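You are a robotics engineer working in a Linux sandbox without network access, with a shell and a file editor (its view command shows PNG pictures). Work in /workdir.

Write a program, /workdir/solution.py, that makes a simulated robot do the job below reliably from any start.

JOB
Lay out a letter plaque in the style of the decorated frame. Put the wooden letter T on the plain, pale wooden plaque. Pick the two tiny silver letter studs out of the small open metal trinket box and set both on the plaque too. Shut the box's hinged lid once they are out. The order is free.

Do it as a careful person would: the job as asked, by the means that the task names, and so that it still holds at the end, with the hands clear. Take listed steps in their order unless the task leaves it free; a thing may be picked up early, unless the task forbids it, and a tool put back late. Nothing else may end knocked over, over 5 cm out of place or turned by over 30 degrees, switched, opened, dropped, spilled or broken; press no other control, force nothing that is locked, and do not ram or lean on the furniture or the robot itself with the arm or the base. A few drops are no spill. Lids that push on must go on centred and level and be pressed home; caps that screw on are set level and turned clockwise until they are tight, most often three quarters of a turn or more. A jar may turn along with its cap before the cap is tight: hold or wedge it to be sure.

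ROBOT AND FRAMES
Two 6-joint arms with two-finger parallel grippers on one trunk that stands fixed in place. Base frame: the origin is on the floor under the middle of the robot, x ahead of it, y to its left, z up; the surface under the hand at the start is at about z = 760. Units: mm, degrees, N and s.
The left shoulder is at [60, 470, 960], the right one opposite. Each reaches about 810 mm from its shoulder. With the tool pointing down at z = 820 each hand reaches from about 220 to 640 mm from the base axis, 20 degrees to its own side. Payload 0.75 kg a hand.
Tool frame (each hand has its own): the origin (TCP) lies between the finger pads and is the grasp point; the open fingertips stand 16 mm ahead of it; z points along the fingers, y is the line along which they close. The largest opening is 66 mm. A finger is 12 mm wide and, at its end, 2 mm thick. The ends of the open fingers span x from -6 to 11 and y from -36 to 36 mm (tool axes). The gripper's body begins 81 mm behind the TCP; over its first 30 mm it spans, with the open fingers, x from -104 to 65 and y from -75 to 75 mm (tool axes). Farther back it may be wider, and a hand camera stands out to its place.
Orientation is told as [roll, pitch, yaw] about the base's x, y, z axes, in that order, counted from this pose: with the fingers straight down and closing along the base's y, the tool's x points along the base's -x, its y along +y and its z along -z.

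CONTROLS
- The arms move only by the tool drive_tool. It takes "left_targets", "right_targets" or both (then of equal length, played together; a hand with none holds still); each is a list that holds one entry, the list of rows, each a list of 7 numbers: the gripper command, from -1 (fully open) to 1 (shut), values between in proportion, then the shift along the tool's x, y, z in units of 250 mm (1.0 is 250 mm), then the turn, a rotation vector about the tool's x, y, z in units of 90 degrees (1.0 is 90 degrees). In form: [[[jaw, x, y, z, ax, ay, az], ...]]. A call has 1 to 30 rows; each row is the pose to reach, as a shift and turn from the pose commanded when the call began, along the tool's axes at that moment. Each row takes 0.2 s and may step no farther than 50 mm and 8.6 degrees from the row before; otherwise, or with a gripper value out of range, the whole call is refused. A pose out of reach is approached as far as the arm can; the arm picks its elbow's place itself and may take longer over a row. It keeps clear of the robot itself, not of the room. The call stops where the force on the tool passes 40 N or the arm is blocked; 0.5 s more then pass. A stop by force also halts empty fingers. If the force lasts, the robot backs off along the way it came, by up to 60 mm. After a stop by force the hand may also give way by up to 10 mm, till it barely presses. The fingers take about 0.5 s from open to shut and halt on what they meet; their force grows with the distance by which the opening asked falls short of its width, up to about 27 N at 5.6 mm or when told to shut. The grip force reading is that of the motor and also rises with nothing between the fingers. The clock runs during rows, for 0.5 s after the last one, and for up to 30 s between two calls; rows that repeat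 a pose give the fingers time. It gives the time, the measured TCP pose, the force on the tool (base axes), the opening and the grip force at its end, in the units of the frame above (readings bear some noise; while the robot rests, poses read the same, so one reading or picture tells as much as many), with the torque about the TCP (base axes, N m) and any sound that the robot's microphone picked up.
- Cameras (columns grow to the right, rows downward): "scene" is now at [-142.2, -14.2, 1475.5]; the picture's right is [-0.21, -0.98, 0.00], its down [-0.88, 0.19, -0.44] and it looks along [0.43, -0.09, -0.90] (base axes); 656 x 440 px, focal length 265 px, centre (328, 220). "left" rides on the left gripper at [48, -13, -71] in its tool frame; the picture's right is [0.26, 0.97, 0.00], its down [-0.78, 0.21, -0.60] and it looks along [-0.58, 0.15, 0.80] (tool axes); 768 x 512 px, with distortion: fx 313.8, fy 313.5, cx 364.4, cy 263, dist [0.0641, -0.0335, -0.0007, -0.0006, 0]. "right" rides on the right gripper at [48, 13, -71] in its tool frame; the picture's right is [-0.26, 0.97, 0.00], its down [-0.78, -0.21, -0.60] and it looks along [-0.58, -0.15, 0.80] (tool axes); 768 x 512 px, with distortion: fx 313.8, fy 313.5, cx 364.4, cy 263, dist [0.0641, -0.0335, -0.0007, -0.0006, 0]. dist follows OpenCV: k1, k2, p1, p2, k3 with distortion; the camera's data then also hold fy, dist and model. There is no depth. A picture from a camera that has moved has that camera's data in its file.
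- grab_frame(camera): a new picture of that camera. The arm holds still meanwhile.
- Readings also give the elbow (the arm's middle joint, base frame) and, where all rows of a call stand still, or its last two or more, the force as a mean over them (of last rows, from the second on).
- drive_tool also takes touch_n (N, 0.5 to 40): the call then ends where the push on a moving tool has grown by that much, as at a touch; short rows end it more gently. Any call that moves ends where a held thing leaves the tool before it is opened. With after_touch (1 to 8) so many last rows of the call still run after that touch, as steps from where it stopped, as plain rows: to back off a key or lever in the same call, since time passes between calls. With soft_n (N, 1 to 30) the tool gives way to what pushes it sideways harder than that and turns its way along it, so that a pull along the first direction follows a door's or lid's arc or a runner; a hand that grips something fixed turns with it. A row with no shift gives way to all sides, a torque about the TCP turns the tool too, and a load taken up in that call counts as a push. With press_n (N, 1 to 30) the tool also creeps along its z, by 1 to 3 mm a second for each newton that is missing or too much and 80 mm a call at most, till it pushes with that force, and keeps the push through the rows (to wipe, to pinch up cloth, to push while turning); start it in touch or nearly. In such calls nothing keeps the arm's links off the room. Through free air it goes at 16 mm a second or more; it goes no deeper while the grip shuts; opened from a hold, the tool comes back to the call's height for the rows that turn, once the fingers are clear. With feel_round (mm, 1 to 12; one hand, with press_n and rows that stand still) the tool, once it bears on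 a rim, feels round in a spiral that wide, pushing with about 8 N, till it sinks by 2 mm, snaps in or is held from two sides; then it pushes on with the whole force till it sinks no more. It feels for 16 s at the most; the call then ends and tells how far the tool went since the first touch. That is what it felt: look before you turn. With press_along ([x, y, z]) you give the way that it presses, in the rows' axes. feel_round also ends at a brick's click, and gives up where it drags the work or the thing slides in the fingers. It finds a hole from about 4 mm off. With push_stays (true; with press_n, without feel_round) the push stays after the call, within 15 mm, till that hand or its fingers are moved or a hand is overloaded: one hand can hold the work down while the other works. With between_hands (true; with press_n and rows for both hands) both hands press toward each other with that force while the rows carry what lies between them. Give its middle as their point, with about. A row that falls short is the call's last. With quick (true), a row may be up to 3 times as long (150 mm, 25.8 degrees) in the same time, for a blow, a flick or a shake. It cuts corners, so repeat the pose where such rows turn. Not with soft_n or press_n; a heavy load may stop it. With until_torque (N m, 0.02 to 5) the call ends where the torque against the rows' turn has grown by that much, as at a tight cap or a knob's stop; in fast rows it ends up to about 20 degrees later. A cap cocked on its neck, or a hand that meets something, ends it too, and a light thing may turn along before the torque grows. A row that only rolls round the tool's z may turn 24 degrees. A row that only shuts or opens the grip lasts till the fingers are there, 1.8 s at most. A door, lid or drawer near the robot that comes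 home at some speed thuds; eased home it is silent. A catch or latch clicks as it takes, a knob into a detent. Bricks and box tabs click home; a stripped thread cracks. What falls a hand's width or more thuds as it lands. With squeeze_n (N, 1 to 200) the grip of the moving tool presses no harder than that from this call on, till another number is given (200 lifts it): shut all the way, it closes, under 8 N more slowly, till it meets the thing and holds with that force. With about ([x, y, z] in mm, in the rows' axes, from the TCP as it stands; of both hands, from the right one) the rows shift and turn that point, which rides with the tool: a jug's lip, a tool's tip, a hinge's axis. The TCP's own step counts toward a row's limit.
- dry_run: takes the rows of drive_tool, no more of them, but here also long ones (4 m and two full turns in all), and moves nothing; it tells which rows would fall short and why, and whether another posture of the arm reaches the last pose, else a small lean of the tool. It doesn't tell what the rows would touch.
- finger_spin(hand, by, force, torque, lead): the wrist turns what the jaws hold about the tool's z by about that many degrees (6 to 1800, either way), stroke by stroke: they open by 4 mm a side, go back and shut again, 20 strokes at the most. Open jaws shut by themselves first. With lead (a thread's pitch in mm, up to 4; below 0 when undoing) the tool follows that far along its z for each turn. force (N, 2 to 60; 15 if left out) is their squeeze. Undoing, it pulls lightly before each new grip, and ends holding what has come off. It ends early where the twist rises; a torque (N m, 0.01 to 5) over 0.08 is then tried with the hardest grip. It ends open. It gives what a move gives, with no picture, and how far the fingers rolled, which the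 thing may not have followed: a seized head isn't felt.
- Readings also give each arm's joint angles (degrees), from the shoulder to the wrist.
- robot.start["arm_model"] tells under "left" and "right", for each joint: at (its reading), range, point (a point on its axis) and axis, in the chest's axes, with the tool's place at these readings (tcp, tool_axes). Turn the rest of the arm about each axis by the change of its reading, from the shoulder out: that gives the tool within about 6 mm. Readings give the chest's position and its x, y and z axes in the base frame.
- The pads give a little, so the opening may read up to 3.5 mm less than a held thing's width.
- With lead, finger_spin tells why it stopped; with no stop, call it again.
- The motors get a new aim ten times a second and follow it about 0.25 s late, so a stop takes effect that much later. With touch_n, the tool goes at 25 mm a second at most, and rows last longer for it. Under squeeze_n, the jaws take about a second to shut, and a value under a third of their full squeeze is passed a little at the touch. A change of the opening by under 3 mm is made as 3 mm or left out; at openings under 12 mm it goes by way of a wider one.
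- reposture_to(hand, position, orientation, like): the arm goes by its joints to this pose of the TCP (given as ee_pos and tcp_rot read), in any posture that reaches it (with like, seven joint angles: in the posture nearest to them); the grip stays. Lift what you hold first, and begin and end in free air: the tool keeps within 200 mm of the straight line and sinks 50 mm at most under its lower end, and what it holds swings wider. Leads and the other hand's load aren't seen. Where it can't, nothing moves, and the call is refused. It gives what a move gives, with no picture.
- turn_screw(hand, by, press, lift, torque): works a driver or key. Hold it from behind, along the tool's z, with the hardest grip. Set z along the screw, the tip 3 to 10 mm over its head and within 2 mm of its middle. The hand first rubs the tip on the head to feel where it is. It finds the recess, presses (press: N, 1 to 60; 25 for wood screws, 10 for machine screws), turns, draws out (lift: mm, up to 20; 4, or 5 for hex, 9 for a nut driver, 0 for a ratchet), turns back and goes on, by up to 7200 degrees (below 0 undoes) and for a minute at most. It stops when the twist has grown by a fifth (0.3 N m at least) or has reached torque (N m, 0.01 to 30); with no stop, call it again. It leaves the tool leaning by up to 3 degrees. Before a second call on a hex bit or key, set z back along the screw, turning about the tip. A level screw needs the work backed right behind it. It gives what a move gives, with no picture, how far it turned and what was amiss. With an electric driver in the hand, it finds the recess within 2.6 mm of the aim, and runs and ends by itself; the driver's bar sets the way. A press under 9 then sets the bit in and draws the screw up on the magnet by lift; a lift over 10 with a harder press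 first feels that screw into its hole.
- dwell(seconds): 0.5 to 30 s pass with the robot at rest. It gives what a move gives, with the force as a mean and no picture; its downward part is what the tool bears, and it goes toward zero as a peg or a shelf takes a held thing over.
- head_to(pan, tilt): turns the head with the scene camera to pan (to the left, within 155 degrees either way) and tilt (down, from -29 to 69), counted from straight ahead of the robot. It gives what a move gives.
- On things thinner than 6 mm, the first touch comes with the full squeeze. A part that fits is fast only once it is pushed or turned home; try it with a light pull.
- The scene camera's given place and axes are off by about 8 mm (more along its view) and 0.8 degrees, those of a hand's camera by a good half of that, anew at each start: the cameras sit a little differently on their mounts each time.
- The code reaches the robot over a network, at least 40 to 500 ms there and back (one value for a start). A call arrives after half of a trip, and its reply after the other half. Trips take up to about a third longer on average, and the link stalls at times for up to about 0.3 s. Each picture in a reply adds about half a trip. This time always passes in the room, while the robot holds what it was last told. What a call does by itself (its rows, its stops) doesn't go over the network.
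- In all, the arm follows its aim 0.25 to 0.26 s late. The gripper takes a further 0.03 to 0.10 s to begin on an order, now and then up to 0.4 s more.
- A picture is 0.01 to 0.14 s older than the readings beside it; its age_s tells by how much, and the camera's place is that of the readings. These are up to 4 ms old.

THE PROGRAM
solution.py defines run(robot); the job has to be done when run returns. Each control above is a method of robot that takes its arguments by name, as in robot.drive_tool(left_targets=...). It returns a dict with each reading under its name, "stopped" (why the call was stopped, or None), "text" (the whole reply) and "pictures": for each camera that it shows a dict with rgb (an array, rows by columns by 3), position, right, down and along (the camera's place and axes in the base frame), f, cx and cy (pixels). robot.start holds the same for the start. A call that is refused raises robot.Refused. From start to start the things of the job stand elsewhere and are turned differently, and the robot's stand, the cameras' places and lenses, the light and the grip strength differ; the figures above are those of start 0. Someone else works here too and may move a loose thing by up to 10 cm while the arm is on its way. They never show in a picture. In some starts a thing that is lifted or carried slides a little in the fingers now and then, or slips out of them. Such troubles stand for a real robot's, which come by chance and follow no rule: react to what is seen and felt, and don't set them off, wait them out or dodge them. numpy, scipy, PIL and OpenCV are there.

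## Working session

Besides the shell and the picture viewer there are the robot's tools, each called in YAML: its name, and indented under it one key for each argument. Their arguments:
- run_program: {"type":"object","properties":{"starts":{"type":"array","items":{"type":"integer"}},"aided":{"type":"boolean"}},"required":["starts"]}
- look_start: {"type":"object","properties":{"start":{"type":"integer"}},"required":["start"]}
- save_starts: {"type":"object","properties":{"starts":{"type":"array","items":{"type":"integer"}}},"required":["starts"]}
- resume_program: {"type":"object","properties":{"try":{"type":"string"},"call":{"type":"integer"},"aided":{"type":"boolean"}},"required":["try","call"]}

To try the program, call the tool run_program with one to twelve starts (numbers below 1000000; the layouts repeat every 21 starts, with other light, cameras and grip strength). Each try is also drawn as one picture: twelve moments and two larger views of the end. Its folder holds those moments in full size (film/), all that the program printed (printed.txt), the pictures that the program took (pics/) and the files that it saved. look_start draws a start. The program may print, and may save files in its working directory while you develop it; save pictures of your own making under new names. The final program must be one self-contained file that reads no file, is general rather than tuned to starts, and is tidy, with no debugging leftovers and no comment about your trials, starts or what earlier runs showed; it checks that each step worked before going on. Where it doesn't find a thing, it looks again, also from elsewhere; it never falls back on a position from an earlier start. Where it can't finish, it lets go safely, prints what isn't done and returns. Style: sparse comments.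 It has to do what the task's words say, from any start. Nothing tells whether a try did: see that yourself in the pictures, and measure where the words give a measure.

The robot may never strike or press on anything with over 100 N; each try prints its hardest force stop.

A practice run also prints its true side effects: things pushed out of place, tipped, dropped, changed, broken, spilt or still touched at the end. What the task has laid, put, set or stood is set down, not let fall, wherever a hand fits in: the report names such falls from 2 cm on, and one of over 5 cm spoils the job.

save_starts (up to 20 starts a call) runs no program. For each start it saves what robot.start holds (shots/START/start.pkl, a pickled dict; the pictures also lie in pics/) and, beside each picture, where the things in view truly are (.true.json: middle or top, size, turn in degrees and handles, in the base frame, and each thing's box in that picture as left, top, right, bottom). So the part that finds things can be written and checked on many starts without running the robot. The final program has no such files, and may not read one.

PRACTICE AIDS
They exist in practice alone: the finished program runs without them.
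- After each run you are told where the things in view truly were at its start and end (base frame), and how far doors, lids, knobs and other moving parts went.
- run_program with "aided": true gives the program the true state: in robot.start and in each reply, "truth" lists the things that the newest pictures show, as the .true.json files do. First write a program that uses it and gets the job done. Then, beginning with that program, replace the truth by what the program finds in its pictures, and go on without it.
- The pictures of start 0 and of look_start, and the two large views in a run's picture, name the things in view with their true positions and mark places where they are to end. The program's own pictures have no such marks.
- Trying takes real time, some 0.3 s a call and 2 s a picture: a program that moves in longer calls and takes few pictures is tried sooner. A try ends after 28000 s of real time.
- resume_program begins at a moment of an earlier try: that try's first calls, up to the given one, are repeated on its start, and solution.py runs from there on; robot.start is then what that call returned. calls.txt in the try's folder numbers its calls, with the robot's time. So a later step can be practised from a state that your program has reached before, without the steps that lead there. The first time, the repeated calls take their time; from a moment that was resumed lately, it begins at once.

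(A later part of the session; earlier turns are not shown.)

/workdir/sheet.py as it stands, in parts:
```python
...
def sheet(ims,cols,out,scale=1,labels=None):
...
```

```bash
cd /workdir && cat src/d_job.py | sed -n 1,420p
```

```text
# ---------------------------------------------------------------- the job

def ring(centre, radius, count=12):
    return np.array([centre + radius * heading(a) for a in np.arange(0, 360, 360 / count)])


class Job:
    def __init__(self, robot):
        self.robot = robot
        self.left, self.right = Arm(robot, 'left'), Arm(robot, 'right')
        self.where = {}
        self.studs = []  # those that lie well on the plaque
        self.partings = []  # where studs last left the hand
        self.letter_laid = self.lid_shut = False
        self.setbacks = 0

    @property
    def variation(self):
        """A turn of the hand that differs after each setback, so that no attempt repeats the last."""
        return (0, 25, -25)[self.setbacks % 3]

    def survey(self, shape):
        """Poses at which the head camera may see the shape, the likeliest first."""
        self.left.park()
        self.right.park()
        self.robot.head_to(pan=0, tilt=52)
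        view = View(self.robot.grab_frame(camera='scene')['pictures']['scene'])
        return [Fit(view, shape, guess, view.pose[0], STEADY, (3, 2, 2)).pose
                for guess in candidates(view, shape, (400, 0), 400, TABLE, 3, 2.5)]

    def bring(self, arm, place, z=ABOVE_ALL, swing=0.):
        """Takes the hand's camera to where it sees the place."""
        (self.right if arm is self.left else self.left).park()
        arm.hop(arm.vantage(at_height(place, PLAQUE_TOP), z, arm.outward(place) + swing + self.variation))

    def calibrate(self, arm):
        """Locates the hand's camera, then ties the arm's readings to the plaque as the head camera sees it."""
        arm.set_grip(FULL_OPENING)
        for attempt, swing in enumerate((0, 40, -40, 0, 40, -40)):
            plaque = self.survey(PLAQUE)[attempt // 3]
            self.bring(arm, plaque, ABOVE_ALL + 20 if attempt < 3 else HIGH, swing)
            mount, share = fit_mount(arm.picture(), arm.mount)
            if share < .9 - .05 * attempt:
                continue
            arm.mount = mount
            seen = arm.see(PLAQUE, plaque, 60)
            if seen is None or abs(wrap(plaque[2] - seen[2], 180)) > 15:
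                continue
            arm.tilt = turn(UP * wrap(plaque[2] - seen[2], 180)) @ arm.tilt
            self.bring(arm, seen, ABOVE_ALL, swing)
            seen = arm.see(PLAQUE, np.r_[seen[:2], plaque[2:]], 60)
            if seen is not None and gap(seen, plaque) < 35:
                arm.shift[:2] += (plaque - seen)[:2]
                arm.calibrated, self.where[PLAQUE] = True, np.r_[plaque[:2], seen[2:]]
                return
        raise Failed('the plaque was not found')

    def find(self, arm, shape):
        """Looks where the shape was last seen, from elsewhere, and then wherever the head camera suggests."""
        def leads():
            yield self.where[shape], ABOVE_ALL, 0
            yield self.where[shape], HIGH, 35
            for near in self.survey(shape):
                yield near, HIGH, 0

        if not arm.calibrated:
            self.calibrate(arm)
        for near, z, swing in leads():
            self.bring(arm, near, z, swing)
            pose = arm.see(shape, near, 130)
            if pose is not None and (gap(pose, near) > 25 or z > ABOVE_ALL):
                self.bring(arm, pose, ABOVE_ALL, swing)
                pose = arm.see(shape, pose, 40)
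            if pose is not None:
                self.where[shape] = pose
                return pose
        raise Failed(shape.name + ' was not found')

    def track(self, arm, shape):
        """A new look at close range, at something that should not have moved."""
        was = self.where[shape]
        pose = find_leaning(arm.look(), shape, was, 15, expected=True) if was[3] == LEANING else arm.see(shape, was, 15)
        if pose is None or gap(pose, was) > 15 or abs(wrap(pose[2] - was[2], shape.period)) > 12:
            raise Failed(shape.name + ' is not where it was')
        pose[2] = was[2] + wrap(pose[2] - was[2], shape.period)
        self.where[shape] = pose
        return pose

    def find_box(self):
        """The open box, its yaw towards the hinge, and the studs in it."""
        was = self.where[BOX]
        pose = self.find(self.right, BOX)
        box = find_lid(self.right.view, pose)
        if box is None:
            self.where[BOX] = was
            raise Failed('the open lid was not found')
        self.where[BOX] = box
        return box, find_studs(self.right.view, box, 27, BOX_FLOOR)[:2 - len(self.studs) // 2]

    def get_bearings(self):
        for shape in (LETTER, BOX):
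            self.where[shape] = self.survey(shape)[0]
        self.find_box()
        return True

    def obstacles(self, shapes=(), studs=()):
        """Points on the box, its open lid, and these shapes and studs."""
        box = self.where[BOX]
        (rim, _, out), lid = BOX.outline(box), lid_outline(box)[0]
        middle = lid.mean(0)
        points = [rim, rim - 3 * out, lid, (lid + middle) / 2, middle + 17 * heading(box[2])]
        for shape in shapes:
            edge, _, out = shape.outline(self.where[shape])
            points += [edge, edge - 4 * out, edge - 8 * out]
        return np.vstack(points + [ring(stud + UP * STUD_HEIGHT, STUD_RADIUS) for stud in studs])

    def carry(self, arm, goal, radius):
        """Takes the load to above the goal, low and round the lid, so that a slip is only a short fall."""
        arm.lift(CARRY)
        points, start, box = self.obstacles(), arm.pose, self.where[BOX]
        end = arm.stance(at_height(goal[0], CARRY), *goal[1:])
        needed = min(10, *(clearance(p, 16, points, radius) - 1 for p in (start, end)))
        corners = [arm.stance(p, goal[1]) for p in ring(at_height(box, CARRY) + 50 * heading(box[2]), 90 + radius)]
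        ways = [(start, *way, end) for n in range(3) for way in itertools.permutations(filter(arm.reaches, corners), n)]
        for way in sorted(ways, key=lambda way: sum(gap(a[0], b[0]) for a, b in zip(way, way[1:]))):
            if all(clearance(arm.between(a, b, t), 16, points, radius) > needed
                   for a, b in zip(way, way[1:]) for t in np.linspace(0, 1, 13)):
                for pose in way[1:]:
                    arm.go(pose)
                return
        arm.hop(end)

    def set_down(self, arm, goal, radius, opening):
        """Carries the load to a pose on the plaque, which may be moved meanwhile, and lets go there."""
        was = self.where[PLAQUE]

        def moved():
            now = self.where[PLAQUE]
            angle = wrap(now[2] - was[2], 180)
            R = turn(UP * angle)
            return arm.stance(at_height(now, 0) + R @ (goal[0] - at_height(was, 0)), goal[1] + angle, R @ goal[2])

        self.carry(arm, goal, radius)
        try:
            self.track(arm, PLAQUE)
        except Failed:
            self.find(arm, PLAQUE)
            arm.hop(raised(moved(), 30))
        arm.touch(moved())
        arm.set_grip(opening)
        arm.let_go()

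    def inspect(self, arm):
        """Notes what lies well on the plaque. Gives the T's pose if it is on it, and ill-placed studs."""
        plaque = self.find(arm, PLAQUE)
        view = arm.view
        best = best_fit(view, LETTER, plaque, 85, PLAQUE_TOP, STEADY, (5, 3, 3))
        letter, perched = None, []
        if best.score > .62 and PLAQUE.inside(plaque, best.pose[:3] + LETTER_BALANCE * heading(best.pose[2])) > -3:
            letter = self.where[LETTER] = best.pose
            perched = [s for s in find_studs(view, letter, 45, PLAQUE_TOP + LETTER.height)
                       if LETTER.inside(letter, s) > 0]
        self.letter_laid = letter is not None and min(PLAQUE.inside(plaque, p) for p in LETTER.outline(letter)[0]) > -1
        lying = [s for s in find_studs(view, plaque, 75, PLAQUE_TOP)
                 if PLAQUE.inside(plaque, s) > 0 and all(gap(s, p) > 9 for p in perched)]
        good = [PLAQUE.inside(plaque, s) > 5 and LETTER.inside(self.where[LETTER], s) < -4 for s in lying]
        self.studs = [s for s, ok in zip(lying, good) if ok]
        return letter, perched + [s for s, ok in zip(lying, good) if not ok]

    def find_letter(self, on_plaque):
        """The T's pose: leaning on the plaque's edge after a fall, flat on the plaque, or on the desk."""
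        near = self.where[LETTER]
        if PLAQUE.inside(self.where[PLAQUE], near) > -LETTER.radius:
            self.bring(self.left, near)
            leaning = find_leaning(self.left.look(), LETTER, near, 60)
            if leaning is not None:
                return leaning
        if on_plaque is not None:
            return on_plaque
        near[3] = TABLE
        return self.find(self.left, LETTER)

    def plan_letter(self, letter, plaque):
        """Grasp and release poses that keep the T level and lay it square to the plaque, leaning least."""
        arm, options = self.left, []
        beside, ahead = self.obstacles([PLAQUE] * int(letter[3] < PLAQUE_TOP)), self.obstacles(studs=self.studs)
        for flip, angle, slide, hold in itertools.product((0, 180), range(0, 360, 45), (0, -15, 15), (0, -22)):
            yaw = plaque[2] + angle
            ends = ((at_height(letter, letter[3]) + hold * heading(letter[2]), letter[2] + flip),
                    (at_height(plaque, PLAQUE_TOP) + slide * heading(plaque[2]) + hold * heading(yaw), yaw + flip))
            twists = [arm.twist(*end) for end in ends]
            for lean in sorted(range(-36, 37, 3), key=abs):
                grasp, release = ((tip, yaw, lean * np.cross(heading(yaw), UP)) for tip, yaw in ends)
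                if max(map(abs, twists)) < 150 and arm.reaches(grasp) and arm.reaches(release):
                    room = min(clearance(grasp, 36, beside), clearance(release, 30, ahead, LETTER.radius - hold), 12)
                    cost = (abs(lean) + .2 * max(-lean, 0) + .3 * abs(slide) - .6 * hold - 4 * room
                            + {90: 0, 0: 8}.get(angle % 180, 25)
                            + .02 * abs(twists[0] - twists[1]) + .02 * max(map(abs, twists)))
                    options.append((cost, grasp, release, hold, 36 if clearance(grasp, 36, beside) > 2 else 25))
                    break
        if not options:
            raise Failed('the letter T is out of reach')
        return min(options, key=lambda option: option[0])[1:]

    def lay_letter(self):
        arm = self.left
        on_plaque = self.inspect(arm)[0]
        if self.letter_laid:
            return True
        letter = self.where[LETTER] = self.find_letter(on_plaque)
        grasp, release, hold, opening = self.plan_letter(letter, self.where[PLAQUE])
        arm.set_grip(opening)
        arm.hop(raised(grasp, 55))
        for height in (28, 18):
            now = self.track(arm, LETTER)
            pose = at_height(now, now[3]) + hold * heading(now[2]), grasp[1] + now[2] - letter[2], grasp[2]
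            arm.go(raised(pose, height))
        if arm.touch(pose) > 5:
            raise Failed('a finger landed on the letter T')
        length = 42 - hold
        arm.grasp(13, 19, list(itertools.product((-length, length), (-28, 28), (0, -8))))
        try:
            self.set_down(arm, release, LETTER.radius - hold, 30)
        finally:
            self.where[LETTER] = np.r_[arm.last_held[:2], letter[2:]]

    def plan_stud(self):
        """The release pose on the plaque with the most room about it, leaning least."""
        arm, plaque, points, options = self.right, self.where[PLAQUE], self.obstacles([LETTER], self.studs), []
        for u, v in itertools.product(range(-42, 43, 3), range(-24, 25, 3)):
            spot = at_height(plaque, PLAQUE_TOP) + turn(UP * plaque[2]) @ [u, v, 0]
            free = min([-LETTER.inside(self.where[LETTER], spot)] + [gap(spot, s) - STUD_RADIUS for s in self.studs])
            if free < 14:
                continue
            for swing in (0, -30, 30, -60, 60):
                pose = arm.stance(spot, arm.outward(spot) + swing)
                lean = np.linalg.norm(pose[2])
                room = min(clearance(pose, 21, points), clearance(raised(pose, 30), 21, points), 9)
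                merit = (4 * room - max(gap(spot, plaque), 30) + .5 * min(free, 22)
                         - lean * (.5 + abs(swing) / 120) - abs(swing) / 20 - 20 * (not arm.reaches(pose)))
                options.append((merit, pose))
        if not options:
            raise Failed('no room on the plaque')
        return max(options, key=lambda option: option[0])[1]

    def find_dropped_stud(self):
        """Searches the desk where studs left the hand, round the box and the plaque, and then farther out."""
        arm = self.right
        places = self.partings + [self.where[BOX], self.where[PLAQUE]]
        wider = [(p, 0) for place in places[:2] for p in ring(at_height(place, TABLE), 100, 6)]
        for place, swing in list(itertools.product(places, (-20, 50))) + wider:
            self.bring(arm, place, ABOVE_ALL, swing)
            view = arm.look()
            view.hide(lid_outline(self.where[BOX])[0])
            for shape in (BOX, PLAQUE):
                view.hide(shape.outline(self.where[shape])[0])
            for stud in find_studs(view, place, 85, TABLE):
                if arm.reaches(arm.stance(stud, 0.)):
                    return stud
        raise Failed('a stud was not found')

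    def pick_stud(self, stud, others):
        arm = self.right
        points = self.obstacles({TABLE: [PLAQUE], PLAQUE_TOP: [LETTER]}.get(stud[2], []), others)
        poses = [arm.stance(stud, yaw) for yaw in arm.outward(stud) + np.arange(-140, 141, 5)]
        liked = self.where[BOX][2] + self.variation
        pose = max(poses, key=lambda p: min(clearance(p, 21, points), 7) - abs(wrap(p[1] - liked)) / 50)
        arm.set_grip(21)
        arm.hop(raised(pose, 48))
        for height in (26, 16):
            if stud[2] == BOX_FLOOR:
                self.track(arm, BOX)
            else:
                arm.look()
            seen = find_studs(arm.view, pose[0], 12 if stud[2] == TABLE else 9, stud[2], expected=True)
            if not seen:
                raise Failed('the stud is not where it was')
            pose = seen[0], *pose[1:]
            arm.go(raised(pose, height))
        if arm.touch(pose) > 6:
            raise Failed('a finger landed beside the stud')
        arm.grasp(8, 14, ring(-2 * UP, 8))

    def lay_stud(self):
        astray = self.inspect(self.right)[1]
        inside = [] if self.lid_shut else self.find_box()[1]
        if len(self.studs) >= 2 and not inside:
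            return True
        release = self.plan_stud()
        studs = inside or astray or [self.find_dropped_stud()]
        self.pick_stud(studs[0], studs[1:] + self.studs)
        try:
            self.set_down(self.right, release, STUD_RADIUS, 21)
        finally:
            self.partings = [self.right.last_held] + self.partings[:2]

    def shut_lid(self):
        if self.lid_shut:
            return True
        arm, (box, inside) = self.right, self.find_box()
        if inside:
            raise Failed('a stud is still in the box')

        def behind(angle, off):
            """The pose that far off the lid's outside, near its free edge."""
            cos, sin = heading(angle)[:2]
            return arm.stance(at_height(box, HINGE_Z) + heading(box[2]) * (HINGE_OUT - 58 * cos + off * sin)
                              + UP * (58 * sin + off * cos), box[2])

        arm.set_grip(0)
        arm.hop(behind(LID_OPEN, 24))
        arm.go(behind(LID_OPEN, 12), 4.)
        arm.follow([behind(angle, 8) for angle in np.arange(LID_OPEN, 12, -3.5)])
        pressed = abs(arm.touch(behind(0, 7.5))) < 5
        arm.lift(ABOVE_ALL)
        arm.set_grip(FULL_OPENING)
        self.bring(arm, box)
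        self.lid_shut = pressed and find_lid(arm.look(), box) is None
        if not self.lid_shut:
            raise Failed('the lid did not shut')
        return True

    def review(self):
        self.inspect(self.right)
        return True

    def undone(self):
        return [text for done, text in ((self.letter_laid, 'the letter T is not on the plaque'),
                                        (len(self.studs) >= 2, 'the studs are not both on the plaque'),
                                        (self.lid_shut, 'the lid is not shut')) if not done]

    def clear_hands(self, park=False):
        for arm in (self.left, self.right):
            for _ in range(2):
                try:
                    arm.let_go()
                    if park:
                        arm.park()
                    break
                except (Failed, self.robot.Refused) as why:
                    print('Clearing the', arm.side, 'hand:', why)

    def achieve(self, step, tries):
        """A step looks first and tells whether its goal holds; if not, it works towards it once."""
        for _ in range(tries):
            try:
                if step():
                    return True
            except (Failed, self.robot.Refused) as why:
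                print('Setback:', why)
                self.setbacks += 1
                self.clear_hands()
        return False


def run(robot):
    job = Job(robot)
    if job.achieve(job.get_bearings, 3):
        for _ in range(2):
            for step, tries in ((job.lay_letter, 6), (job.lay_stud, 8), (job.shut_lid, 3), (job.review, 2)):
                job.achieve(step, tries)
            if not job.undone():
                break
    job.clear_hands(park=True)
    print('Not done: ' + '; '.join(job.undone()) if job.undone() else 'Done.')
```

```bash
cd /workdir && cat src/b_vision.py
```

```text
# ---------------------------------------------------------------- seeing

class Shape:
    """A flat outline, counter-clockwise. A pose is (x, y, yaw, height of what it lies on)."""

    def __init__(self, name, corners, height, period, channel, step):
        self.name, self.corners = name, np.array(corners, float)
        self.height, self.period, self.channel = height, period, channel
        self.radius = np.linalg.norm(self.corners, axis=1).max()
        points, along = [], []
        for a, b in zip(self.corners, np.roll(self.corners, -1, 0)):
            length = np.linalg.norm(b - a)
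            for t in np.linspace(1.8, length - 1.8, round(length / step)):
                points.append([*(a + unit(b - a) * t), 0.])
                along.append([*unit(b - a), 0.])
        self.points, self.along = np.array(points), np.array(along)
        self.out = np.cross(self.along, UP)

    def image(self, view, base):
        """Colour sets a thing off from the desk; on the plaque only its shading does."""
        return getattr(view, self.channel) if base < PLAQUE_TOP else view.light

    def outline(self, pose):
        R = turn(UP * pose[2]).T
        return self.points @ R + at_height(pose, pose[3] + self.height), self.along @ R, self.out @ R

    def inside(self, pose, point):
        """How far a point lies inside the outline; negative outside."""
        local = turn(UP * -pose[2]) @ at_height(np.subtract(point[:2], pose[:2]), 0)
        return cv2.pointPolygonTest(self.corners.astype(np.float32), (float(local[0]), float(local[1])), True)


PLAQUE = Shape('the plaque', [(60, 42.5), (-60, 42.5), (-60, -42.5), (60, -42.5)], 12., 180, 'pale', 4.)
LETTER = Shape('the letter T', [(35, -25), (35, 25), (20, 25), (20, 8), (-35, 8), (-35, -8), (20, -8), (20, -25)],
               8., 360, 'pale', 2.5)
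BOX = Shape('the box', [38 * heading(a)[:2] for a in np.arange(22.5, 360, 45)], 20., 45, 'drab', 2.5)


def lid_outline(box, angle=LID_OPEN):
    """The open lid's edge; the box's yaw points to its hinge."""
    n = heading(box[2])
    cos, sin = heading(angle)[:2]
    R = np.stack([n * cos - UP * sin, np.cross(UP, n), n * sin + UP * cos])
    hinge = at_height(box, HINGE_Z) + HINGE_OUT * n
    return hinge + (1.05 * BOX.points - [42, 0, 2.7]) @ R, BOX.along @ R, BOX.out @ R


class View:
    def __init__(self, picture):
        self.rgb = np.asarray(picture['rgb'], np.float32)
        axes = np.stack([picture['right'], picture['down'], picture['along']], 1)
        self.pose = np.array(picture['position'], float), Rotation.from_matrix(axes).as_matrix()
        self.focal = np.array([picture['f'], picture.get('fy', picture['f'])])
        self.centre = np.array([picture['cx'], picture['cy']])
        self.dist = np.zeros(5) if picture.get('dist') is None else picture['dist']
        r, g, b = cv2.split(cv2.GaussianBlur(self.rgb, (0, 0), .7) + 4)
        # Colour ratios hardly change in shadow; the desk is a strong orange.
        self.pale = (g + .7 * b) / r
        self.drab = ((g + b) / 2 - r) / (r + 60) * 1.5
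        self.dark = -r / 255
        self.light = 1.5 * np.log(r + g + b + 20)
        self.free = np.zeros(r.shape, np.float32)
        self.free[4:-4, 4:-4] = 1

    def project(self, X, pose=None):
        p, R = pose or self.pose
        q = (X - p) @ R
        z = np.maximum(q[..., 2], 1.)
        x, y = q[..., 0] / z, q[..., 1] / z
        r2 = np.minimum(x * x + y * y, 2.6)
        k1, k2, p1, p2, k3 = self.dist
        k = 1 + r2 * (k1 + r2 * (k2 + r2 * k3))
        bent = [x * k + 2 * p1 * x * y + p2 * (r2 + 2 * x * x), y * k + p1 * (r2 + 2 * y * y) + 2 * p2 * x * y]
        return np.stack(bent, -1) * self.focal + self.centre

    @staticmethod
    def sample(image, uv):
        return map_coordinates(image, [uv[..., 1], uv[..., 0]], order=1)

    def hide(self, X, pose=None):
        hull = cv2.convexHull(np.clip(self.project(X, pose), -9999, 9999).astype(np.int32))
        cv2.fillConvexPoly(self.free, hull, 0)
        cv2.polylines(self.free, [hull], True, 0, 7)

    def from_above(self, image, centre, z, half, res):
        """The level plane z as seen from above: columns run along x, rows along y."""
        g = np.arange(-round(half / res), round(half / res) + 1) * res
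        X = np.stack(np.broadcast_arrays(centre[0] + g[None, :], centre[1] + g[:, None], z), -1)
        u, v = cv2.split(self.project(X).astype(np.float32))
        return cv2.remap(image, u, v, cv2.INTER_LINEAR), cv2.remap(self.free, u, v, cv2.INTER_LINEAR) > .99, g

    def edges(self, image, outline, reach, pose=None, least=.05):
        """For each outline point, the nearby place where the image drops outwards."""
        X, along, out = outline
        u = self.project(X, pose)
        t = unit(self.project(X + .5 * along, pose) - u)
        n = t[:, ::-1] * [1, -1]
        n *= np.sign(((self.project(X + .5 * out, pose) - u) * n).sum(1))[:, None]
        s = np.arange(-reach - 1, reach + 1.01, .5)
        uv = u[:, None] + n[:, None] * s[None, :, None]
        value = sum(self.sample(image, uv + k * t[:, None]) for k in (-1.5, 0, 1.5)) / 3
        free = self.sample(self.free, uv) > .99
        drop = (value[:, :-4] - value[:, 4:]) * (free[:, :-4] & free[:, 4:])
        k = (drop * (1 - .3 * (s[2:-2] / reach) ** 2)).argmax(1)
        i, j = np.arange(len(u)), np.clip(k, 1, drop.shape[1] - 2)
        a, b, c = drop[i, j - 1], drop[i, j], drop[i, j + 1]
        offset = s[2:-2][j] + .5 * np.clip(.5 * (a - c) / np.minimum(a - 2 * b + c, -1e-9), -1, 1)
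        seen = free[:, len(s) // 2 - 3] & free[:, len(s) // 2 + 3]
        return u + n * offset[:, None], n, seen & (b > least) & (j == k), seen


def finger_outline():
    """The silhouette of the open fingertips, tool frame."""
    X, along, out = [], [], []
    for s in (-1, 1):
        front, back = (np.array([x, s * (FULL_OPENING / 2 + .3), PINCH[2]]) for x in (7.5, -2.4))
        for origin, step, span, outward in (
                (back, front - back, (.15, .85), (0, 0, 1)),
                (front + [0, 2 * s, 0], np.array([.24, .335 * s, -1]), (2, 24), (1, s, 0)),
                (back, np.array([-.33, .09 * s, -1]), (2, 34), (-1, 0, 0))):
            for t in np.linspace(*span, 13):
                X.append(origin + t * step)
                along.append(unit(step))
                out.append(outward)
    return np.array(X), np.array(along), np.array(out, float)


def fit_mount(view, mount):
    """The camera's true place on the hand, and the share of the fingers' outline that agrees."""
    outline = finger_outline()
    prior = np.diag(np.array([6, 6, 6, .3, .3, .3]) ** -2.)

    def pose(x):
        return mount[0] + x[:3], turn(x[3:]) @ mount[1]

    fits = []
    for slide in (0, -7, 7, -14, 14):
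        x = np.r_[slide * mount[1][:, 2], 0, 0, 0]
        for reach in (24, 16, 10, 6, 3, 3):
            e, n, ok, _ = view.edges(view.dark, outline, reach, pose(x))
            x, r, _ = solve(lambda x: ((view.project(outline[0][ok], pose(x)) - e[ok]) * n[ok]).sum(1),
                            x, 0, prior, max(.5, reach / 5))
        fits.append((pose(x), (abs(r) < 1).sum() / len(ok)))
        if fits[-1][1] > .92:
            break
    return max(fits, key=lambda fit: fit[1])


def hide_fingers(view, mount, opening):
    for s in (-1, 1):
        def cut(z, xs, ys):
            return [(x, s * (opening / 2 + y), z) for x in xs for y in ys]

        tip, middle = cut(PINCH[2], (-2.4, 7.5), (0, 2.3)), cut(-18, (-14, 15.8), (3, 14))
        root = cut(-45, (-23, 23), (5, 26))
        for part in (tip + middle, middle + root, cut(-28, (-17, 18), (4, 24)) + root + cut(-45, (-20, 20), (50,))):
            view.hide(np.array(part, float), mount)


def candidates(view, shape, centre, half, base, count, res=2.):
    """The poses within half of centre at which the picture's gradients best follow the outline."""
    image, free, g = view.from_above(shape.image(view, base), centre, base + shape.height, half + shape.radius, res)
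    free = cv2.erode(free.astype(np.uint8), np.ones((3, 3)))
    slopes = [cv2.Sobel(image, cv2.CV_32F, i, 1 - i, scale=.125) * free for i in (1, 0)]
    slopes = [cv2.GaussianBlur(s / (np.hypot(*slopes) + .03), (0, 0), 1.2) for s in slopes]
    r = int(shape.radius / res) + 2
    yaws = np.arange(0, shape.period, 7.5)
    scores = np.zeros((len(yaws), *image.shape), np.float32)
    for score, yaw in zip(scores, yaws):
        X, _, out = shape.outline((0, 0, yaw, 0))
        for k, slope in enumerate(slopes):
            kernel = np.zeros((2 * r + 1, 2 * r + 1), np.float32)
            np.add.at(kernel, tuple(np.round(X[:, 1::-1] / res).astype(int).T + r), -out[:, k] / len(X))
            score += cv2.filter2D(slope, -1, kernel, borderType=cv2.BORDER_CONSTANT)
    scores *= np.hypot(g[:, None], g[None, :]) < half
    found = []
    for _ in range(count):
        k, i, j = np.unravel_index(scores.argmax(), scores.shape)
        found.append(np.array([centre[0] + g[j], centre[1] + g[i], yaws[k], base]))
        scores[abs(wrap(yaws - yaws[k], shape.period)) < 25, max(i - 5, 0):i + 6, max(j - 5, 0):j + 6] = 0
    return found


class Fit:
    """An outline fitted to a picture, together with the camera's tilt about pivot and its height."""

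    def __init__(self, view, shape, guess, pivot, doubt, reaches=(16, 10, 6, 4, 3), spread=50.):
        def camera(x):
            R = turn([x[3], x[4], 0.])
            return pivot + UP * x[5] + R @ (view.pose[0] - pivot), R @ view.pose[1]

        def outline(x):
            return shape.outline((*x[:3], guess[3]))

        blur = 1.8 ** 2  # px^2 a point; the errors along one side are not independent
        prior = np.eye(6) / spread ** 2 * blur
        prior[3:, 3:] = np.linalg.inv(doubt) * blur
        x = mean = np.r_[guess[:3], 0, 0, 0]
        for reach in reaches:
            e, n, ok, seen = view.edges(shape.image(view, guess[3]), outline(x), reach, camera(x))
            x, r, info = solve(lambda x: ((view.project(outline(x)[0][ok], camera(x)) - e[ok]) * n[ok]).sum(1),
                               x, mean, prior, max(.7, reach / 4))
        cov = np.linalg.inv(info) * blur
        self.pose, self.camera = np.r_[x[:3], guess[3]], camera(x)
        self.correction, self.doubt = x[3:], cov[3:, 3:]
        self.seen = seen.mean()
        self.match = (abs(r) < 1.2).sum() / max(seen.sum(), 1)
        self.score = self.match * self.seen ** .5
        self.plausible = x[3:] @ np.linalg.solve(doubt, x[3:]) < 30
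        self.firm = self.plausible and self.seen > .3 and np.diag(np.linalg.inv(info[:3, :3])).max() * blur < 2


def locate(view, shape, near, half, pivot, doubt):
    """The fit of a shape that still lies at the pose near, else the best within half of it, or None."""
    fit = Fit(view, shape, near, pivot, doubt, spread=4.)
    if fit.plausible and fit.match > .8 and fit.seen > .2 and gap(fit.pose, near) < 12:
        return fit
    fits = [fit] + [Fit(view, shape, guess, pivot, doubt) for guess in candidates(view, shape, near, half, near[3], 4)]
    return max((f for f in fits if f.firm and f.match > .65), key=lambda f: f.score, default=None)


def best_fit(view, shape, near, half, base, doubt, reaches):
    fits = [Fit(view, shape, guess, at_height(guess, base + shape.height), doubt, reaches)
            for guess in candidates(view, shape, near, half, base, 4, 1.5)]
    return max(fits, key=lambda fit: fit.score)


def find_leaning(view, shape, near, half, expected=False):
    fit = best_fit(view, shape, near, half, LEANING, ASKEW, (16, 10, 6, 4, 3))
    sure = fit.match > .5 if expected else fit.match > .74 and np.hypot(*fit.correction[:2]) > 6
    return fit.pose if sure and fit.seen > .45 else None


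def find_lid(view, box):
    """The box's pose with its yaw towards the hinge, or None if no open lid shows."""
    def agreement(pose, angle):
        outline = lid_outline(pose, angle)
        e, _, ok, _ = view.edges(view.dark, outline, 4, least=.08)
        return (ok * (1 - (np.linalg.norm(e - view.project(outline[0]), axis=1) / 6) ** 2)).mean()

    poses = [box + [0, 0, k, 0] for k in range(0, 360, 45)]
    scores = [max(agreement(pose, angle) for angle in range(75, 112, 2)) for pose in poses]
    return poses[np.argmax(scores)] if max(scores) > .48 else None


def pinkness(rgb, free, res):
    """How much pinker a stud-sized disc is than what lies round it; on the box's mottled floor only hue tells."""
    k = np.arange(-round(11 / res), round(11 / res) + 1) * res
    radius, angle = np.hypot(k[:, None], k[None, :]), np.degrees(np.arctan2(k[:, None], k[None, :]))

    def hue(region):
        kernel = (region / region.sum()).astype(np.float32)
        share = cv2.filter2D(free, -1, kernel)
        total = abs(cv2.filter2D(rgb * free[..., None], -1, kernel))
        red, green, blue = cv2.split(total / (share[..., None] + 1e-3) + 2)
        return (red + blue) / (2 * green), share

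    disc, round_it = radius < STUD_RADIUS - .3, (radius > STUD_RADIUS + .8) & (radius < 10.5)
    whole, share = hue(disc)
    whole_step, steps = whole - hue(round_it)[0], []
    for a in range(0, 360, 60):
        sector = abs(wrap(angle - a)) <= 45
        inner, outer = hue(disc & sector & (radius > 3)), hue(round_it & sector)
        steps.append(np.where((inner[1] > .3) & (outer[1] > .3), inner[0] - outer[0], whole_step))
    return (np.mean(steps, 0) + np.sort(steps, 0)[1]) / 2 * (share > .6)


def roundness(rgb, free, res):
    """The share of a stud-sized circle along which the picture brightens straight outwards."""
    light = cv2.GaussianBlur(np.log(rgb[..., 1] + 8), (0, 0), .75 / res)
    dx, dy = (cv2.Sobel(light, cv2.CV_32F, i, 1 - i, scale=.125 / res) for i in (1, 0))
    slope, agree, seen = np.hypot(dx, dy) + 1e-6, 0., 0.
    for a in range(0, 360, 10):
        out = heading(a)[:2]
        rise = dx * out[0] + dy * out[1]
        vote = np.dstack([np.clip(rise / .1, 0, 1) * (rise / slope) ** 16 * free, free])
        vote = np.max([np.roll(vote, -np.round(out[::-1] * r / res).astype(int), (0, 1)) for r in (5.5, 6, 6.5, 7)], 0)
        agree, seen = agree + vote[..., 0], seen + vote[..., 1]
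    return agree / np.maximum(seen, 28)


def find_studs(view, centre, half, base, expected=False, res=.5):
    """The studs that lie at that height within half of centre, the clearest first."""
    rgb, free, g = view.from_above(view.rgb, centre, base + STUD_HEIGHT - .5, half + 12, res)
    measure, least = (pinkness, .075) if base == BOX_FLOOR else (roundness, .6)
    score = cv2.GaussianBlur(measure(rgb, free.astype(np.float32), res), (0, 0), .5 / res)
    score *= np.hypot(g[:, None], g[None, :]) < half
    found = []
    while score.max() > least * (.75 if expected else 1):
        i, j = np.unravel_index(score.argmax(), score.shape)
        found.append(np.array([centre[0] + g[j], centre[1] + g[i], base]))
        score[np.hypot(g[:, None] - g[i], g[None, :] - g[j]) < 11] = 0
    return found
82db3c3587e8714c8ee44be5ec18929c  solution.py
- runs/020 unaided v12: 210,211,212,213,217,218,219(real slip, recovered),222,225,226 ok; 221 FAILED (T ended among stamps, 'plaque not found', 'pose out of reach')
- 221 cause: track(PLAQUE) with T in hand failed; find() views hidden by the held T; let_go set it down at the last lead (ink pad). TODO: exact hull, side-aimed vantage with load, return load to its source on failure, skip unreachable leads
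```

```bash
cd /workdir && cat dev/dbg.py; echo ------; cat dev/inject.py; echo ------; cat dev/inject2.py; echo -----; cat dev/inject3.py; echo ------; cat dev/onlyT.py; echo -----; cat summ.py; ls runs; ls runs/020 runs/021
```

```text
# ---- debug harness
import pickle, time as _time
np.set_printoptions(suppress=True, precision=1, linewidth=200)
LOG = []
VERB = True
def _wrap():
    f0, s0, l0, t0, g0 = Arm.follow, Arm.see, Arm.look, Arm.touch, Arm.set_grip
    def follow(self, path, **o):
        r = f0(self, path, **o); tip, yaw, lean = self.pose
        if VERB: print(' mv', self.side[0], path[-1][0], round(float(wrap(path[-1][1]))), 'ln', round(float(np.linalg.norm(path[-1][2]))), 'err', tip - path[-1][0], 'rot', round(float(np.linalg.norm(rotvec(attitude(yaw, lean) @ attitude(*path[-1][1:]).T))), 1), 'F', round(float(np.linalg.norm(self.reply[self.side + '_wrist_force']))), 'w', self.opening, (r or '')[:150], 't', round(self.reply['clock']))
        return r
    def look(self):
        v = l0(self)
        LOG.append(dict(side=self.side, pic=self._pic, truth=self._truth, pose=v.pose, tool=self.tool(), mount=self.mount, opening=self.opening, load=self.load, doubt=self.doubt, view=v))
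        return v
    def picture(self):
        r = self.robot.grab_frame(camera=self.side); self._pic = r['pictures'][self.side]; self._truth = r.get('truth')
        return View(self._pic)
    def see(self, shape, near, half, **k):
        rise, tilt = self.shift[2], self.tilt
        r = s0(self, shape, near, half, **k); name = [n for n in ('PLAQUE', 'LETTER', 'BOX') if globals()[n].name == shape.name][0]
        LOG[-1].update(shape=name, found=r, near=near)
        if VERB: print('#%d see' % (len(LOG) - 1), name, r, 'corr', rotvec(self.tilt @ tilt.T)[:2], round(self.shift[2] - rise, 1), 'now', rotvec(self.tilt), round(self.shift[2], 1), 'sd', np.sqrt(np.diag(self.doubt)))
        return r
    def touch(self, pose, *a, **k):
        r = t0(self, pose, *a, **k)
        if VERB: print(' touch', round(r, 1), 'then', self.tip - pose[0])
        return r
    def set_grip(self, o):
        g0(self, o)
        if VERB: print(' grip', o, '->', self.opening, self.reply[self.side + '_gripper_force'], self.tip)
    Arm.follow, Arm.see, Arm.look, Arm.touch, Arm.set_grip, Arm.picture = follow, see, look, touch, set_grip, picture
_wrap()
import inspect as _i
def _drv(self, rows, _d=Arm.drive):
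    r = _d(self, rows)
    if r: print('STOP', r)
    return r
Arm.drive = _drv
def find_studs(view, centre, half, base, _fs=find_studs, **k):
    r = _fs(view, centre, half, base, **k)
    LOG[-1].setdefault('studs', []).append((centre, half, base, r))
    print(' studs', base, [p[:2] for p in r]); return r
_fl = find_lid
def find_lid(*a):
    r = _fl(*a); print(' lid', r); return r
_run = run
import builtins, re, sys, traceback
_out = open('dbg.txt', 'w')
def print(*a, **k):
    t = re.sub(r'np.float(32|64)\((-?\d*\.?\d{0,3})[^)]*\)', r'\2', ' '.join(map(str, a))).replace('array', '')
    _out.write(t + '\n'); _out.flush()
    if not t.startswith((' ', '#', '[')): builtins.print(t[:150])
def run(robot):
    try:
        _run(robot)
    except Exception:
        print(traceback.format_exc()); raise
    finally:
        for e in LOG:
            v = e.pop('view'); e['cam'] = v.pose
        pickle.dump(dict(start=robot.start, log=LOG), open('log.pkl', 'wb'))
------
# ---- fault injection: opens the jaws for a moment during a carry
_count = {}
def _drive(self, rows, _d=Arm.drive):
    if not _count:
        rng = np.random.default_rng(int(abs(self.robot.start['left_ee_pos'][0] * 10 + self.robot.start['right_wrist_force'][0] * 1000)))
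        _count.update(left=[rng.integers(*SPAN['left'])], right=[rng.integers(*SPAN['right']), rng.integers(*SPAN['right']) + 40])
    due = _count[self.side]
    if self.load is not None and due:
        if due[0] < len(rows):
            k = due.pop(0); row = [*map(float, rows[k])]
            full = [[1, *map(float, r)] for r in rows[:k + 1]][-22:] if k < 22 else None
            if full:
                self.reply = self.robot.drive_tool(**{self.side + '_targets': [full + [[.2, *row]] * 3 + [[1, *row]] * 4]})
                print('INJECTED', self.side, self.tip)
                return 'injected'
            due.insert(0, 0)
        else:
            due[0] -= len(rows)
    return _d(self, rows)
Arm.drive = _drive
SPAN = dict(left=(8, 30), right=(7, 24))
------
# ---- fault injection: drops at awkward places
_todo = {}
def _carry(self, arm, goal, radius, _c=Job.carry):
    if not _todo:
        k = int(round(self.where[PLAQUE][2] % 180)); key = min(CASES, key=lambda c: abs(wrap(c - k, 180)))
        _todo.update(left=list(CASES[key][0]), right=list(CASES[key][1]))
    if not _todo[arm.side]:
        return _c(self, arm, goal, radius)
    case = _todo[arm.side].pop(0); P = self.where[PLAQUE]; B = self.where[BOX]
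    if case == 'T': p = at_height(self.where[LETTER], 0)
    elif case == 'box': p = at_height(B, 0) + 45 * heading(B[2] + 135)
    elif case == 'rim': p = at_height(B, 0) + 34 * heading(B[2] + 135)
    else:
        d = unit(at_height(arm.tip - at_height(P, 0), 0)) if arm.side == 'left' else heading(200)
        p = min((at_height(P, 0) + d * t for t in range(0, 140)), key=lambda p: abs(-PLAQUE.inside(P, p) - case))
    _c(self, arm, arm.stance(at_height(p, PLAQUE_TOP), goal[1], goal[2]), radius)
    print('INJECTED', arm.side, case, arm.tip)
    arm.reply = self.robot.drive_tool(**{arm.side + '_targets': [[[.2] + [0] * 6] * 3 + [[1] + [0] * 6] * 4]})
    arm.follow([arm.pose])
Job.carry = _carry
# by plaque yaw: 5 (?), see layouts
CASES = {99: ([5], ['T']), 109: ([18], [-3, 'box']), 53: ([-8], [8, 'rim']), 177: ([40], ['T', 'box'])}
-----
# ---- fault injection: the T dropped at the plaque's edge, several times; no studs
_st = {}
def _carry(self, arm, goal, radius, _c=Job.carry):
    if 'rng' not in _st:
        rng = np.random.default_rng(int(self.where[PLAQUE][2] * 100) % 9999)
        _st.update(rng=rng, todo=list(rng.permutation([1, 8, 16, 25]) + rng.uniform(-3, 3, 4)))
    if not _st['todo']:
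        return _c(self, arm, goal, radius)
    case = _st['todo'].pop(0); P = self.where[PLAQUE]
    d = turn(UP * _st['rng'].uniform(-25, 25)) @ unit(at_height(np.r_[_st['home'], 0] - at_height(P, 0), 0))
    p = min((at_height(P, 0) + d * t for t in range(0, 140)), key=lambda p: abs(-PLAQUE.inside(P, p) - case))
    _c(self, arm, arm.stance(at_height(p, PLAQUE_TOP), arm.outward(p) + _st['rng'].uniform(-110, 110), arm.pose[2] * 0), radius)
    print('INJECTED', arm.side, round(case), arm.tip)
    arm.reply = self.robot.drive_tool(**{arm.side + '_targets': [[[.2] + [0] * 6] * 3 + [[1] + [0] * 6] * 4]})
    arm.follow([arm.pose])
Job.carry = _carry
def best_fit(view, shape, near, half, base, doubt, reaches, _b=best_fit):
    f = _b(view, shape, near, half, base, doubt, reaches)
    T = [t for t in LOG[-1]['truth'] or [] if t['name'] == 'wooden letter T']
    print('#%d fit' % (len(LOG) - 1), base, f.pose, f.correction, round(f.match, 2), round(f.seen, 2), [(t['centre'], t['yaw'] + 90, t.get('tilt')) for t in T])
    return f
def _plan(self, letter, plaque, _d=Job.plan_letter):
    _st.setdefault('home', letter[:2]); r = _d(self, letter, plaque); print('PLAN', letter, r[2:]); return r
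Job.plan_letter = _plan
def _run(robot):
    job = Job(robot)
    job.achieve(job.get_bearings, 3)
    print('Done.' if job.achieve(job.lay_letter, 16) else 'Not done')
    job.clear_hands(park=True)
------
def _run(robot):
    job = Job(robot)
    job.achieve(job.get_bearings, 3)
    print('Done.' if job.achieve(job.lay_letter, 2) else 'Not done')
    job.clear_hands(park=True)
-----
import sys,glob,re,numpy as np
for f in sorted(glob.glob(f'runs/{sys.argv[1]}/dbg.txt')):
    L=open(f).read().split('\n'); out=[]
    for l in L:
        if l.startswith(' touch'): out.append('t'+' '.join(l.split()[1:2])+'/'+l.replace(']','').split()[-1])
        elif l.startswith(' grip 0'): out.append('g'+l.split()[3])
        elif l.startswith(('Setb','INJ','PLAN','STOP','Done','Not','Clear')): out.append('<'+l[:46]+'>')
    F=[int(m.group(1)) for l in L for m in [re.search(r' F (\d+)',l)] if m]
    print(f.split('/')[1],'Fmax',max(F),*out)
    import pickle
    Lg=pickle.load(open(f.replace('dbg.txt','log.pkl'),'rb'))['log']; tr=Lg[-1]['truth']
    if tr:
        P=[t for t in tr if t['name']=='wooden plaque']
        if P:
            a=np.radians(P[0]['yaw']); R=np.array([[np.cos(a),np.sin(a)],[-np.sin(a),np.cos(a)]])
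            print('    end:',*[f"{t['name'][-4:]}{(R@(np.array(t['centre'])-P[0]['centre'])[:2]).round().astype(int)} z{t['centre'][2]:.0f} tilt{t.get('tilt')}" for t in tr if t['name'] in('letter stud','wooden letter T')])
002_start1
004_start0
005_start0
005_start1
005_start12
005_start15
005_start3
005_start8
006_start0
006_start3
007_start0
008_start0
008_start3
008_start8
009_start0
009_start12
010_start12
010_start15
010_start16
010_start2
011_start1
011_start12
011_start2
012_start1
012_start12
012_start7
012_start9
013_start11
013_start12
013_start3
013_start7
014_start11
014_start12
014_start3
014_start7
015_start109
015_start110
015_start111
015_start115
015_start118
015_start119
016_start3
016_start4
016_start6
017_start3
017_start4
017_start6
018_start11
018_start13
018_start3
018_start4
019_start13
019_start14
019_start17
020_start210
020_start211
020_start212
020_start213
020_start217
020_start218
020_start219
020_start221
020_start222
020_start225
020_start226
021_start221ls: cannot access 'runs/020': No such file or directory
ls: cannot access 'runs/021': No such file or directory
```

```bash
cd /workdir && ls runs/020_start221 runs/020_start221/pics | head -80; cat runs/020_start221/printed.txt; sed -n 1,70p runs/020_start221/calls.txt | cut -c1-160; cat a29.py; cat off.py; cat sheet.py
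```

```text
runs/020_start221:
calls.txt
film
film.png
pics
printed.txt
solution.py

runs/020_start221/pics:
000_left.json
000_left.png
000_right.json
000_right.png
000_scene.json
000_scene.png
008_scene.json
008_scene.png
010_scene.json
010_scene.png
012_scene.json
012_scene.png
016_right.json
016_right.png
017_right.json
017_right.png
021_right.json
021_right.png
023_right.json
023_right.png
028_scene.json
028_scene.png
032_left.json
032_left.png
037_scene.json
037_scene.png
041_left.json
041_left.png
042_left.json
042_left.png
046_left.json
046_left.png
048_left.json
048_left.png
051_left.json
051_left.png
056_left.json
056_left.png
058_left.json
058_left.png
076_left.json
076_left.png
080_left.json
080_left.png
084_left.json
084_left.png
089_scene.json
089_scene.png
093_left.json
093_left.png
095_left.json
095_left.png
099_left.json
099_left.png
102_left.json
102_left.png
106_left.json
106_left.png
137_left.json
137_left.png
139_left.json
139_left.png
143_left.json
143_left.png
147_scene.json
147_scene.png
150_left.json
150_left.png
153_left.json
153_left.png
156_left.json
Setback: the plaque was not found
Setback: a pose is out of reach
Setback: a pose is out of reach
Setback: a pose is out of reach
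Setback: a pose is out of reach
Setback: a pose is out of reach
Setback: a pose is out of reach
Setback: a pose is out of reach
Setback: a pose is out of reach
Setback: a pose is out of reach
Setback: a pose is out of reach
Setback: a pose is out of reach
Not done: the letter T is not on the plaque
1 1.3 s drive_tool
2 7.3 s drive_tool
3 8.6 s drive_tool
4 13.0 s drive_tool
5 14.4 s head_to
6 14.5 s grab_frame
7 16.3 s head_to
8 16.4 s grab_frame
9 17.7 s head_to
10 17.9 s grab_frame
11 23.4 s drive_tool
12 25.4 s drive_tool
13 25.6 s grab_frame
14 25.8 s grab_frame
15 27.3 s drive_tool
16 28.8 s drive_tool
17 28.9 s grab_frame
18 31.7 s drive_tool
19 31.8 s grab_frame
20 34.1 s drive_tool
21 38.0 s drive_tool
22 39.1 s head_to
23 39.2 s grab_frame
24 45.0 s drive_tool
25 47.1 s drive_tool
26 47.2 s grab_frame
27 49.4 s drive_tool
28 54.7 s drive_tool
29 55.8 s head_to
30 55.9 s grab_frame
31 62.9 s drive_tool
32 65.0 s drive_tool
33 65.1 s grab_frame
34 65.4 s grab_frame
35 67.3 s drive_tool
36 68.5 s drive_tool
37 68.7 s grab_frame
38 72.5 s drive_tool
39 72.7 s grab_frame
40 76.0 s drive_tool
41 76.2 s grab_frame
42 78.0 s drive_tool
43 81.9 s drive_tool
44 83.7 s drive_tool
45 83.8 s grab_frame
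46 85.6 s drive_tool
47 85.7 s grab_frame
48 87.0 s drive_tool
49 88.5 s drive_tool
50 89.8 s drive_tool
51 91.0 s drive_tool
52 92.3 s drive_tool
53 93.5 s drive_tool
54 94.8 s drive_tool
55 96.0 s drive_tool
56 97.3 s drive_tool
57 98.9 s drive_tool
58 100.6 s drive_tool
59 107.2 s drive_tool
60 108.1 s drive_tool
61 108.2 s grab_frame
62 111.3 s drive_tool
63 115.9 s drive_tool
64 116.1 s grab_frame
65 118.6 s drive_tool
66 122.5 s drive_tool
67 122.7 s grab_frame
68 124.3 s drive_tool
69 130.4 s drive_tool
70 131.5 s head_to
exec(open('off.py').read())
import json,copy
from multiprocessing import Pool
cv2.setNumThreads(1)
items=[(run,i,e) for run,i,e in list(logs('01[2-9]_*'))+list(logs('021_*')) if e['load'] is not None and e.get('shape')=='PLAQUE' and e['tool'][0][2]<860 and e['found'] is not None]
e=dict(items[-1][2]); J=json.load(open('runs/020_start221/pics/076_left.json')); J=J.get('camera',J)
pic=dict(e['pic']); pic.update({k:J[k] for k in ('position','right','down','along')}); pic['rgb']=cv2.imread('runs/020_start221/pics/076_left.png')[...,::-1]
a,b=View(e['pic']).pose,View(pic).pose
e.update(pic=pic,pose=(e['pose'][0]+b[0]-a[0],e['pose'][1]@a[1].T@b[1])); items.append(('020',76,e))
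def confirms(f,near,m=.8): return f.plausible and f.match>m and f.seen>.2 and gap(f.pose,near)<12
def v0(view,shape,near,half,pivot,doubt): return locate(view,shape,near,half,pivot,doubt)
def mk(first,count,res):
    def v(view,shape,near,half,pivot,doubt):
        fit=Fit(view,shape,near,pivot,doubt,first,spread=4.)
        if confirms(fit,near): return fit
        fits=[fit]+[Fit(view,shape,g,pivot,doubt) for g in candidates(view,shape,near,half,near[3],count,res)]
        return max((f for f in fits if f.firm and f.match>.65 or confirms(f,near)),key=lambda f:f.score,default=None)
    return v
def v4(view,shape,near,half,pivot,doubt):
    fit=Fit(view,shape,near,pivot,doubt,spread=4.)
    if confirms(fit,near): return fit
    fits=[fit]+[Fit(view,shape,g,pivot,doubt) for g in candidates(view,shape,near,half,near[3],4)]
    fits+=[Fit(view,shape,near+np.r_[6*heading(a)[:2],0,0],pivot,doubt,spread=4.) for a in range(0,360,60)]
    return max((f for f in fits if f.firm and f.match>.65 or confirms(f,near)),key=lambda f:f.score,default=None)
V=[v0,mk((16,10,6,4,3),4,2.),mk((36,24,16,10,6,4,3),4,2.),v4]
def job(it):
    run,i,e=it; v=view(e,cam=False); rng=np.random.default_rng(i); out=[]
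    for k in range(8 if e['side']=='left' else 2):
        near=e['found']+np.r_[rng.uniform(2,9)*heading(rng.uniform(0,360))[:2],rng.uniform(-2,2),0]
        row=[]
        for fn in V:
            f=fn(v,PLAQUE,near,15,e['tool'][0],e['doubt'])
            row.append(99 if f is None or gap(f.pose,near)>15 else gap(f.pose,e['found']))
        out.append(row)
    return np.array(out)
if __name__=='__main__':
    with Pool(2) as p: R=p.map(job,items)
    for (run,i,e),r in zip(items,R):
        if (r>5).any(): print(run,i,e['side'][0],'lost',(r==99).sum(0),'off',((r>5)&(r<99)).sum(0))
    A=np.vstack(R); print(len(A),'lost',(A==99).sum(0),'off>5',((A>5)&(A<99)).sum(0))
import pickle,sys,glob,time
exec(open('src/a_geom.py').read()+open('src/b_vision.py').read())
from sheet import sheet
np.set_printoptions(suppress=True,precision=2,linewidth=200)
def view(e,cam=True):
    v=View(e['pic']); hide_fingers(v,e['mount'],e['opening']); v.pose=e['cam'] if cam else e['pose']
    if e['load'] is not None: v.hide(e['load'],e['mount'])
    return v
def logs(pat):
    for f in sorted(glob.glob(f'runs/{pat}/log.pkl')):
        for i,e in enumerate(pickle.load(open(f,'rb'))['log']): yield f.split('/')[1],i,e
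def truth(e,name):
    """true things in the arm's frame, by way of the shape that was found"""
    ref=[t for t in e['truth'] if t['name']=={'PLAQUE':'wooden plaque','BOX':'trinket box','LETTER':'wooden letter T'}[e['shape']]][0]
    d=wrap(e['found'][2]-ref['yaw'],180) if e['shape']=='PLAQUE' else 0
    return [np.r_[e['found'][:2]+(turn(UP*d)@(np.array(t['centre'])-ref['centre']))[:2],t.get('yaw',0)+90+d,t['centre'][2]] for t in e['truth'] if t['name']==name]
import sys,pickle,cv2,numpy as np
def sheet(ims,cols,out,scale=1,labels=None):
    t=[]
    for i,im in enumerate(ims):
        im=cv2.resize(im,None,fx=scale,fy=scale,interpolation=cv2.INTER_AREA if scale<1 else cv2.INTER_CUBIC)
        if labels: cv2.putText(im,str(labels[i]),(5,18),0,0.55,(0,255,0),2)
        t.append(im)
    h=max(a.shape[0] for a in t); w=max(a.shape[1] for a in t)
    t=[cv2.copyMakeBorder(a,0,h-a.shape[0],0,w-a.shape[1],0) for a in t]
    while len(t)%cols: t.append(t[0]*0)
    cv2.imwrite(out,np.vstack([np.hstack(t[i:i+cols]) for i in range(0,len(t),cols)]))
if __name__=='__main__':
    d=pickle.load(open(sys.argv[1]+'/log.pkl','rb'))['log']
    idx=[int(a) for a in sys.argv[4:]]
    sheet([list(d[i]['r']['pictures'].values())[0]['rgb'][...,::-1].copy() for i in idx],int(sys.argv[2]),'v/s.png',float(sys.argv[3]),idx)
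```

```bash
cd /workdir && python -c "
from sheet import sheet
import cv2
n=['076','080','084','093','095','099']
sheet([cv2.imread(f'runs/020_start221/pics/{k}_left.png') for k in n],3,'v/s.png',.66,n)"
```

```text
(no output)
```

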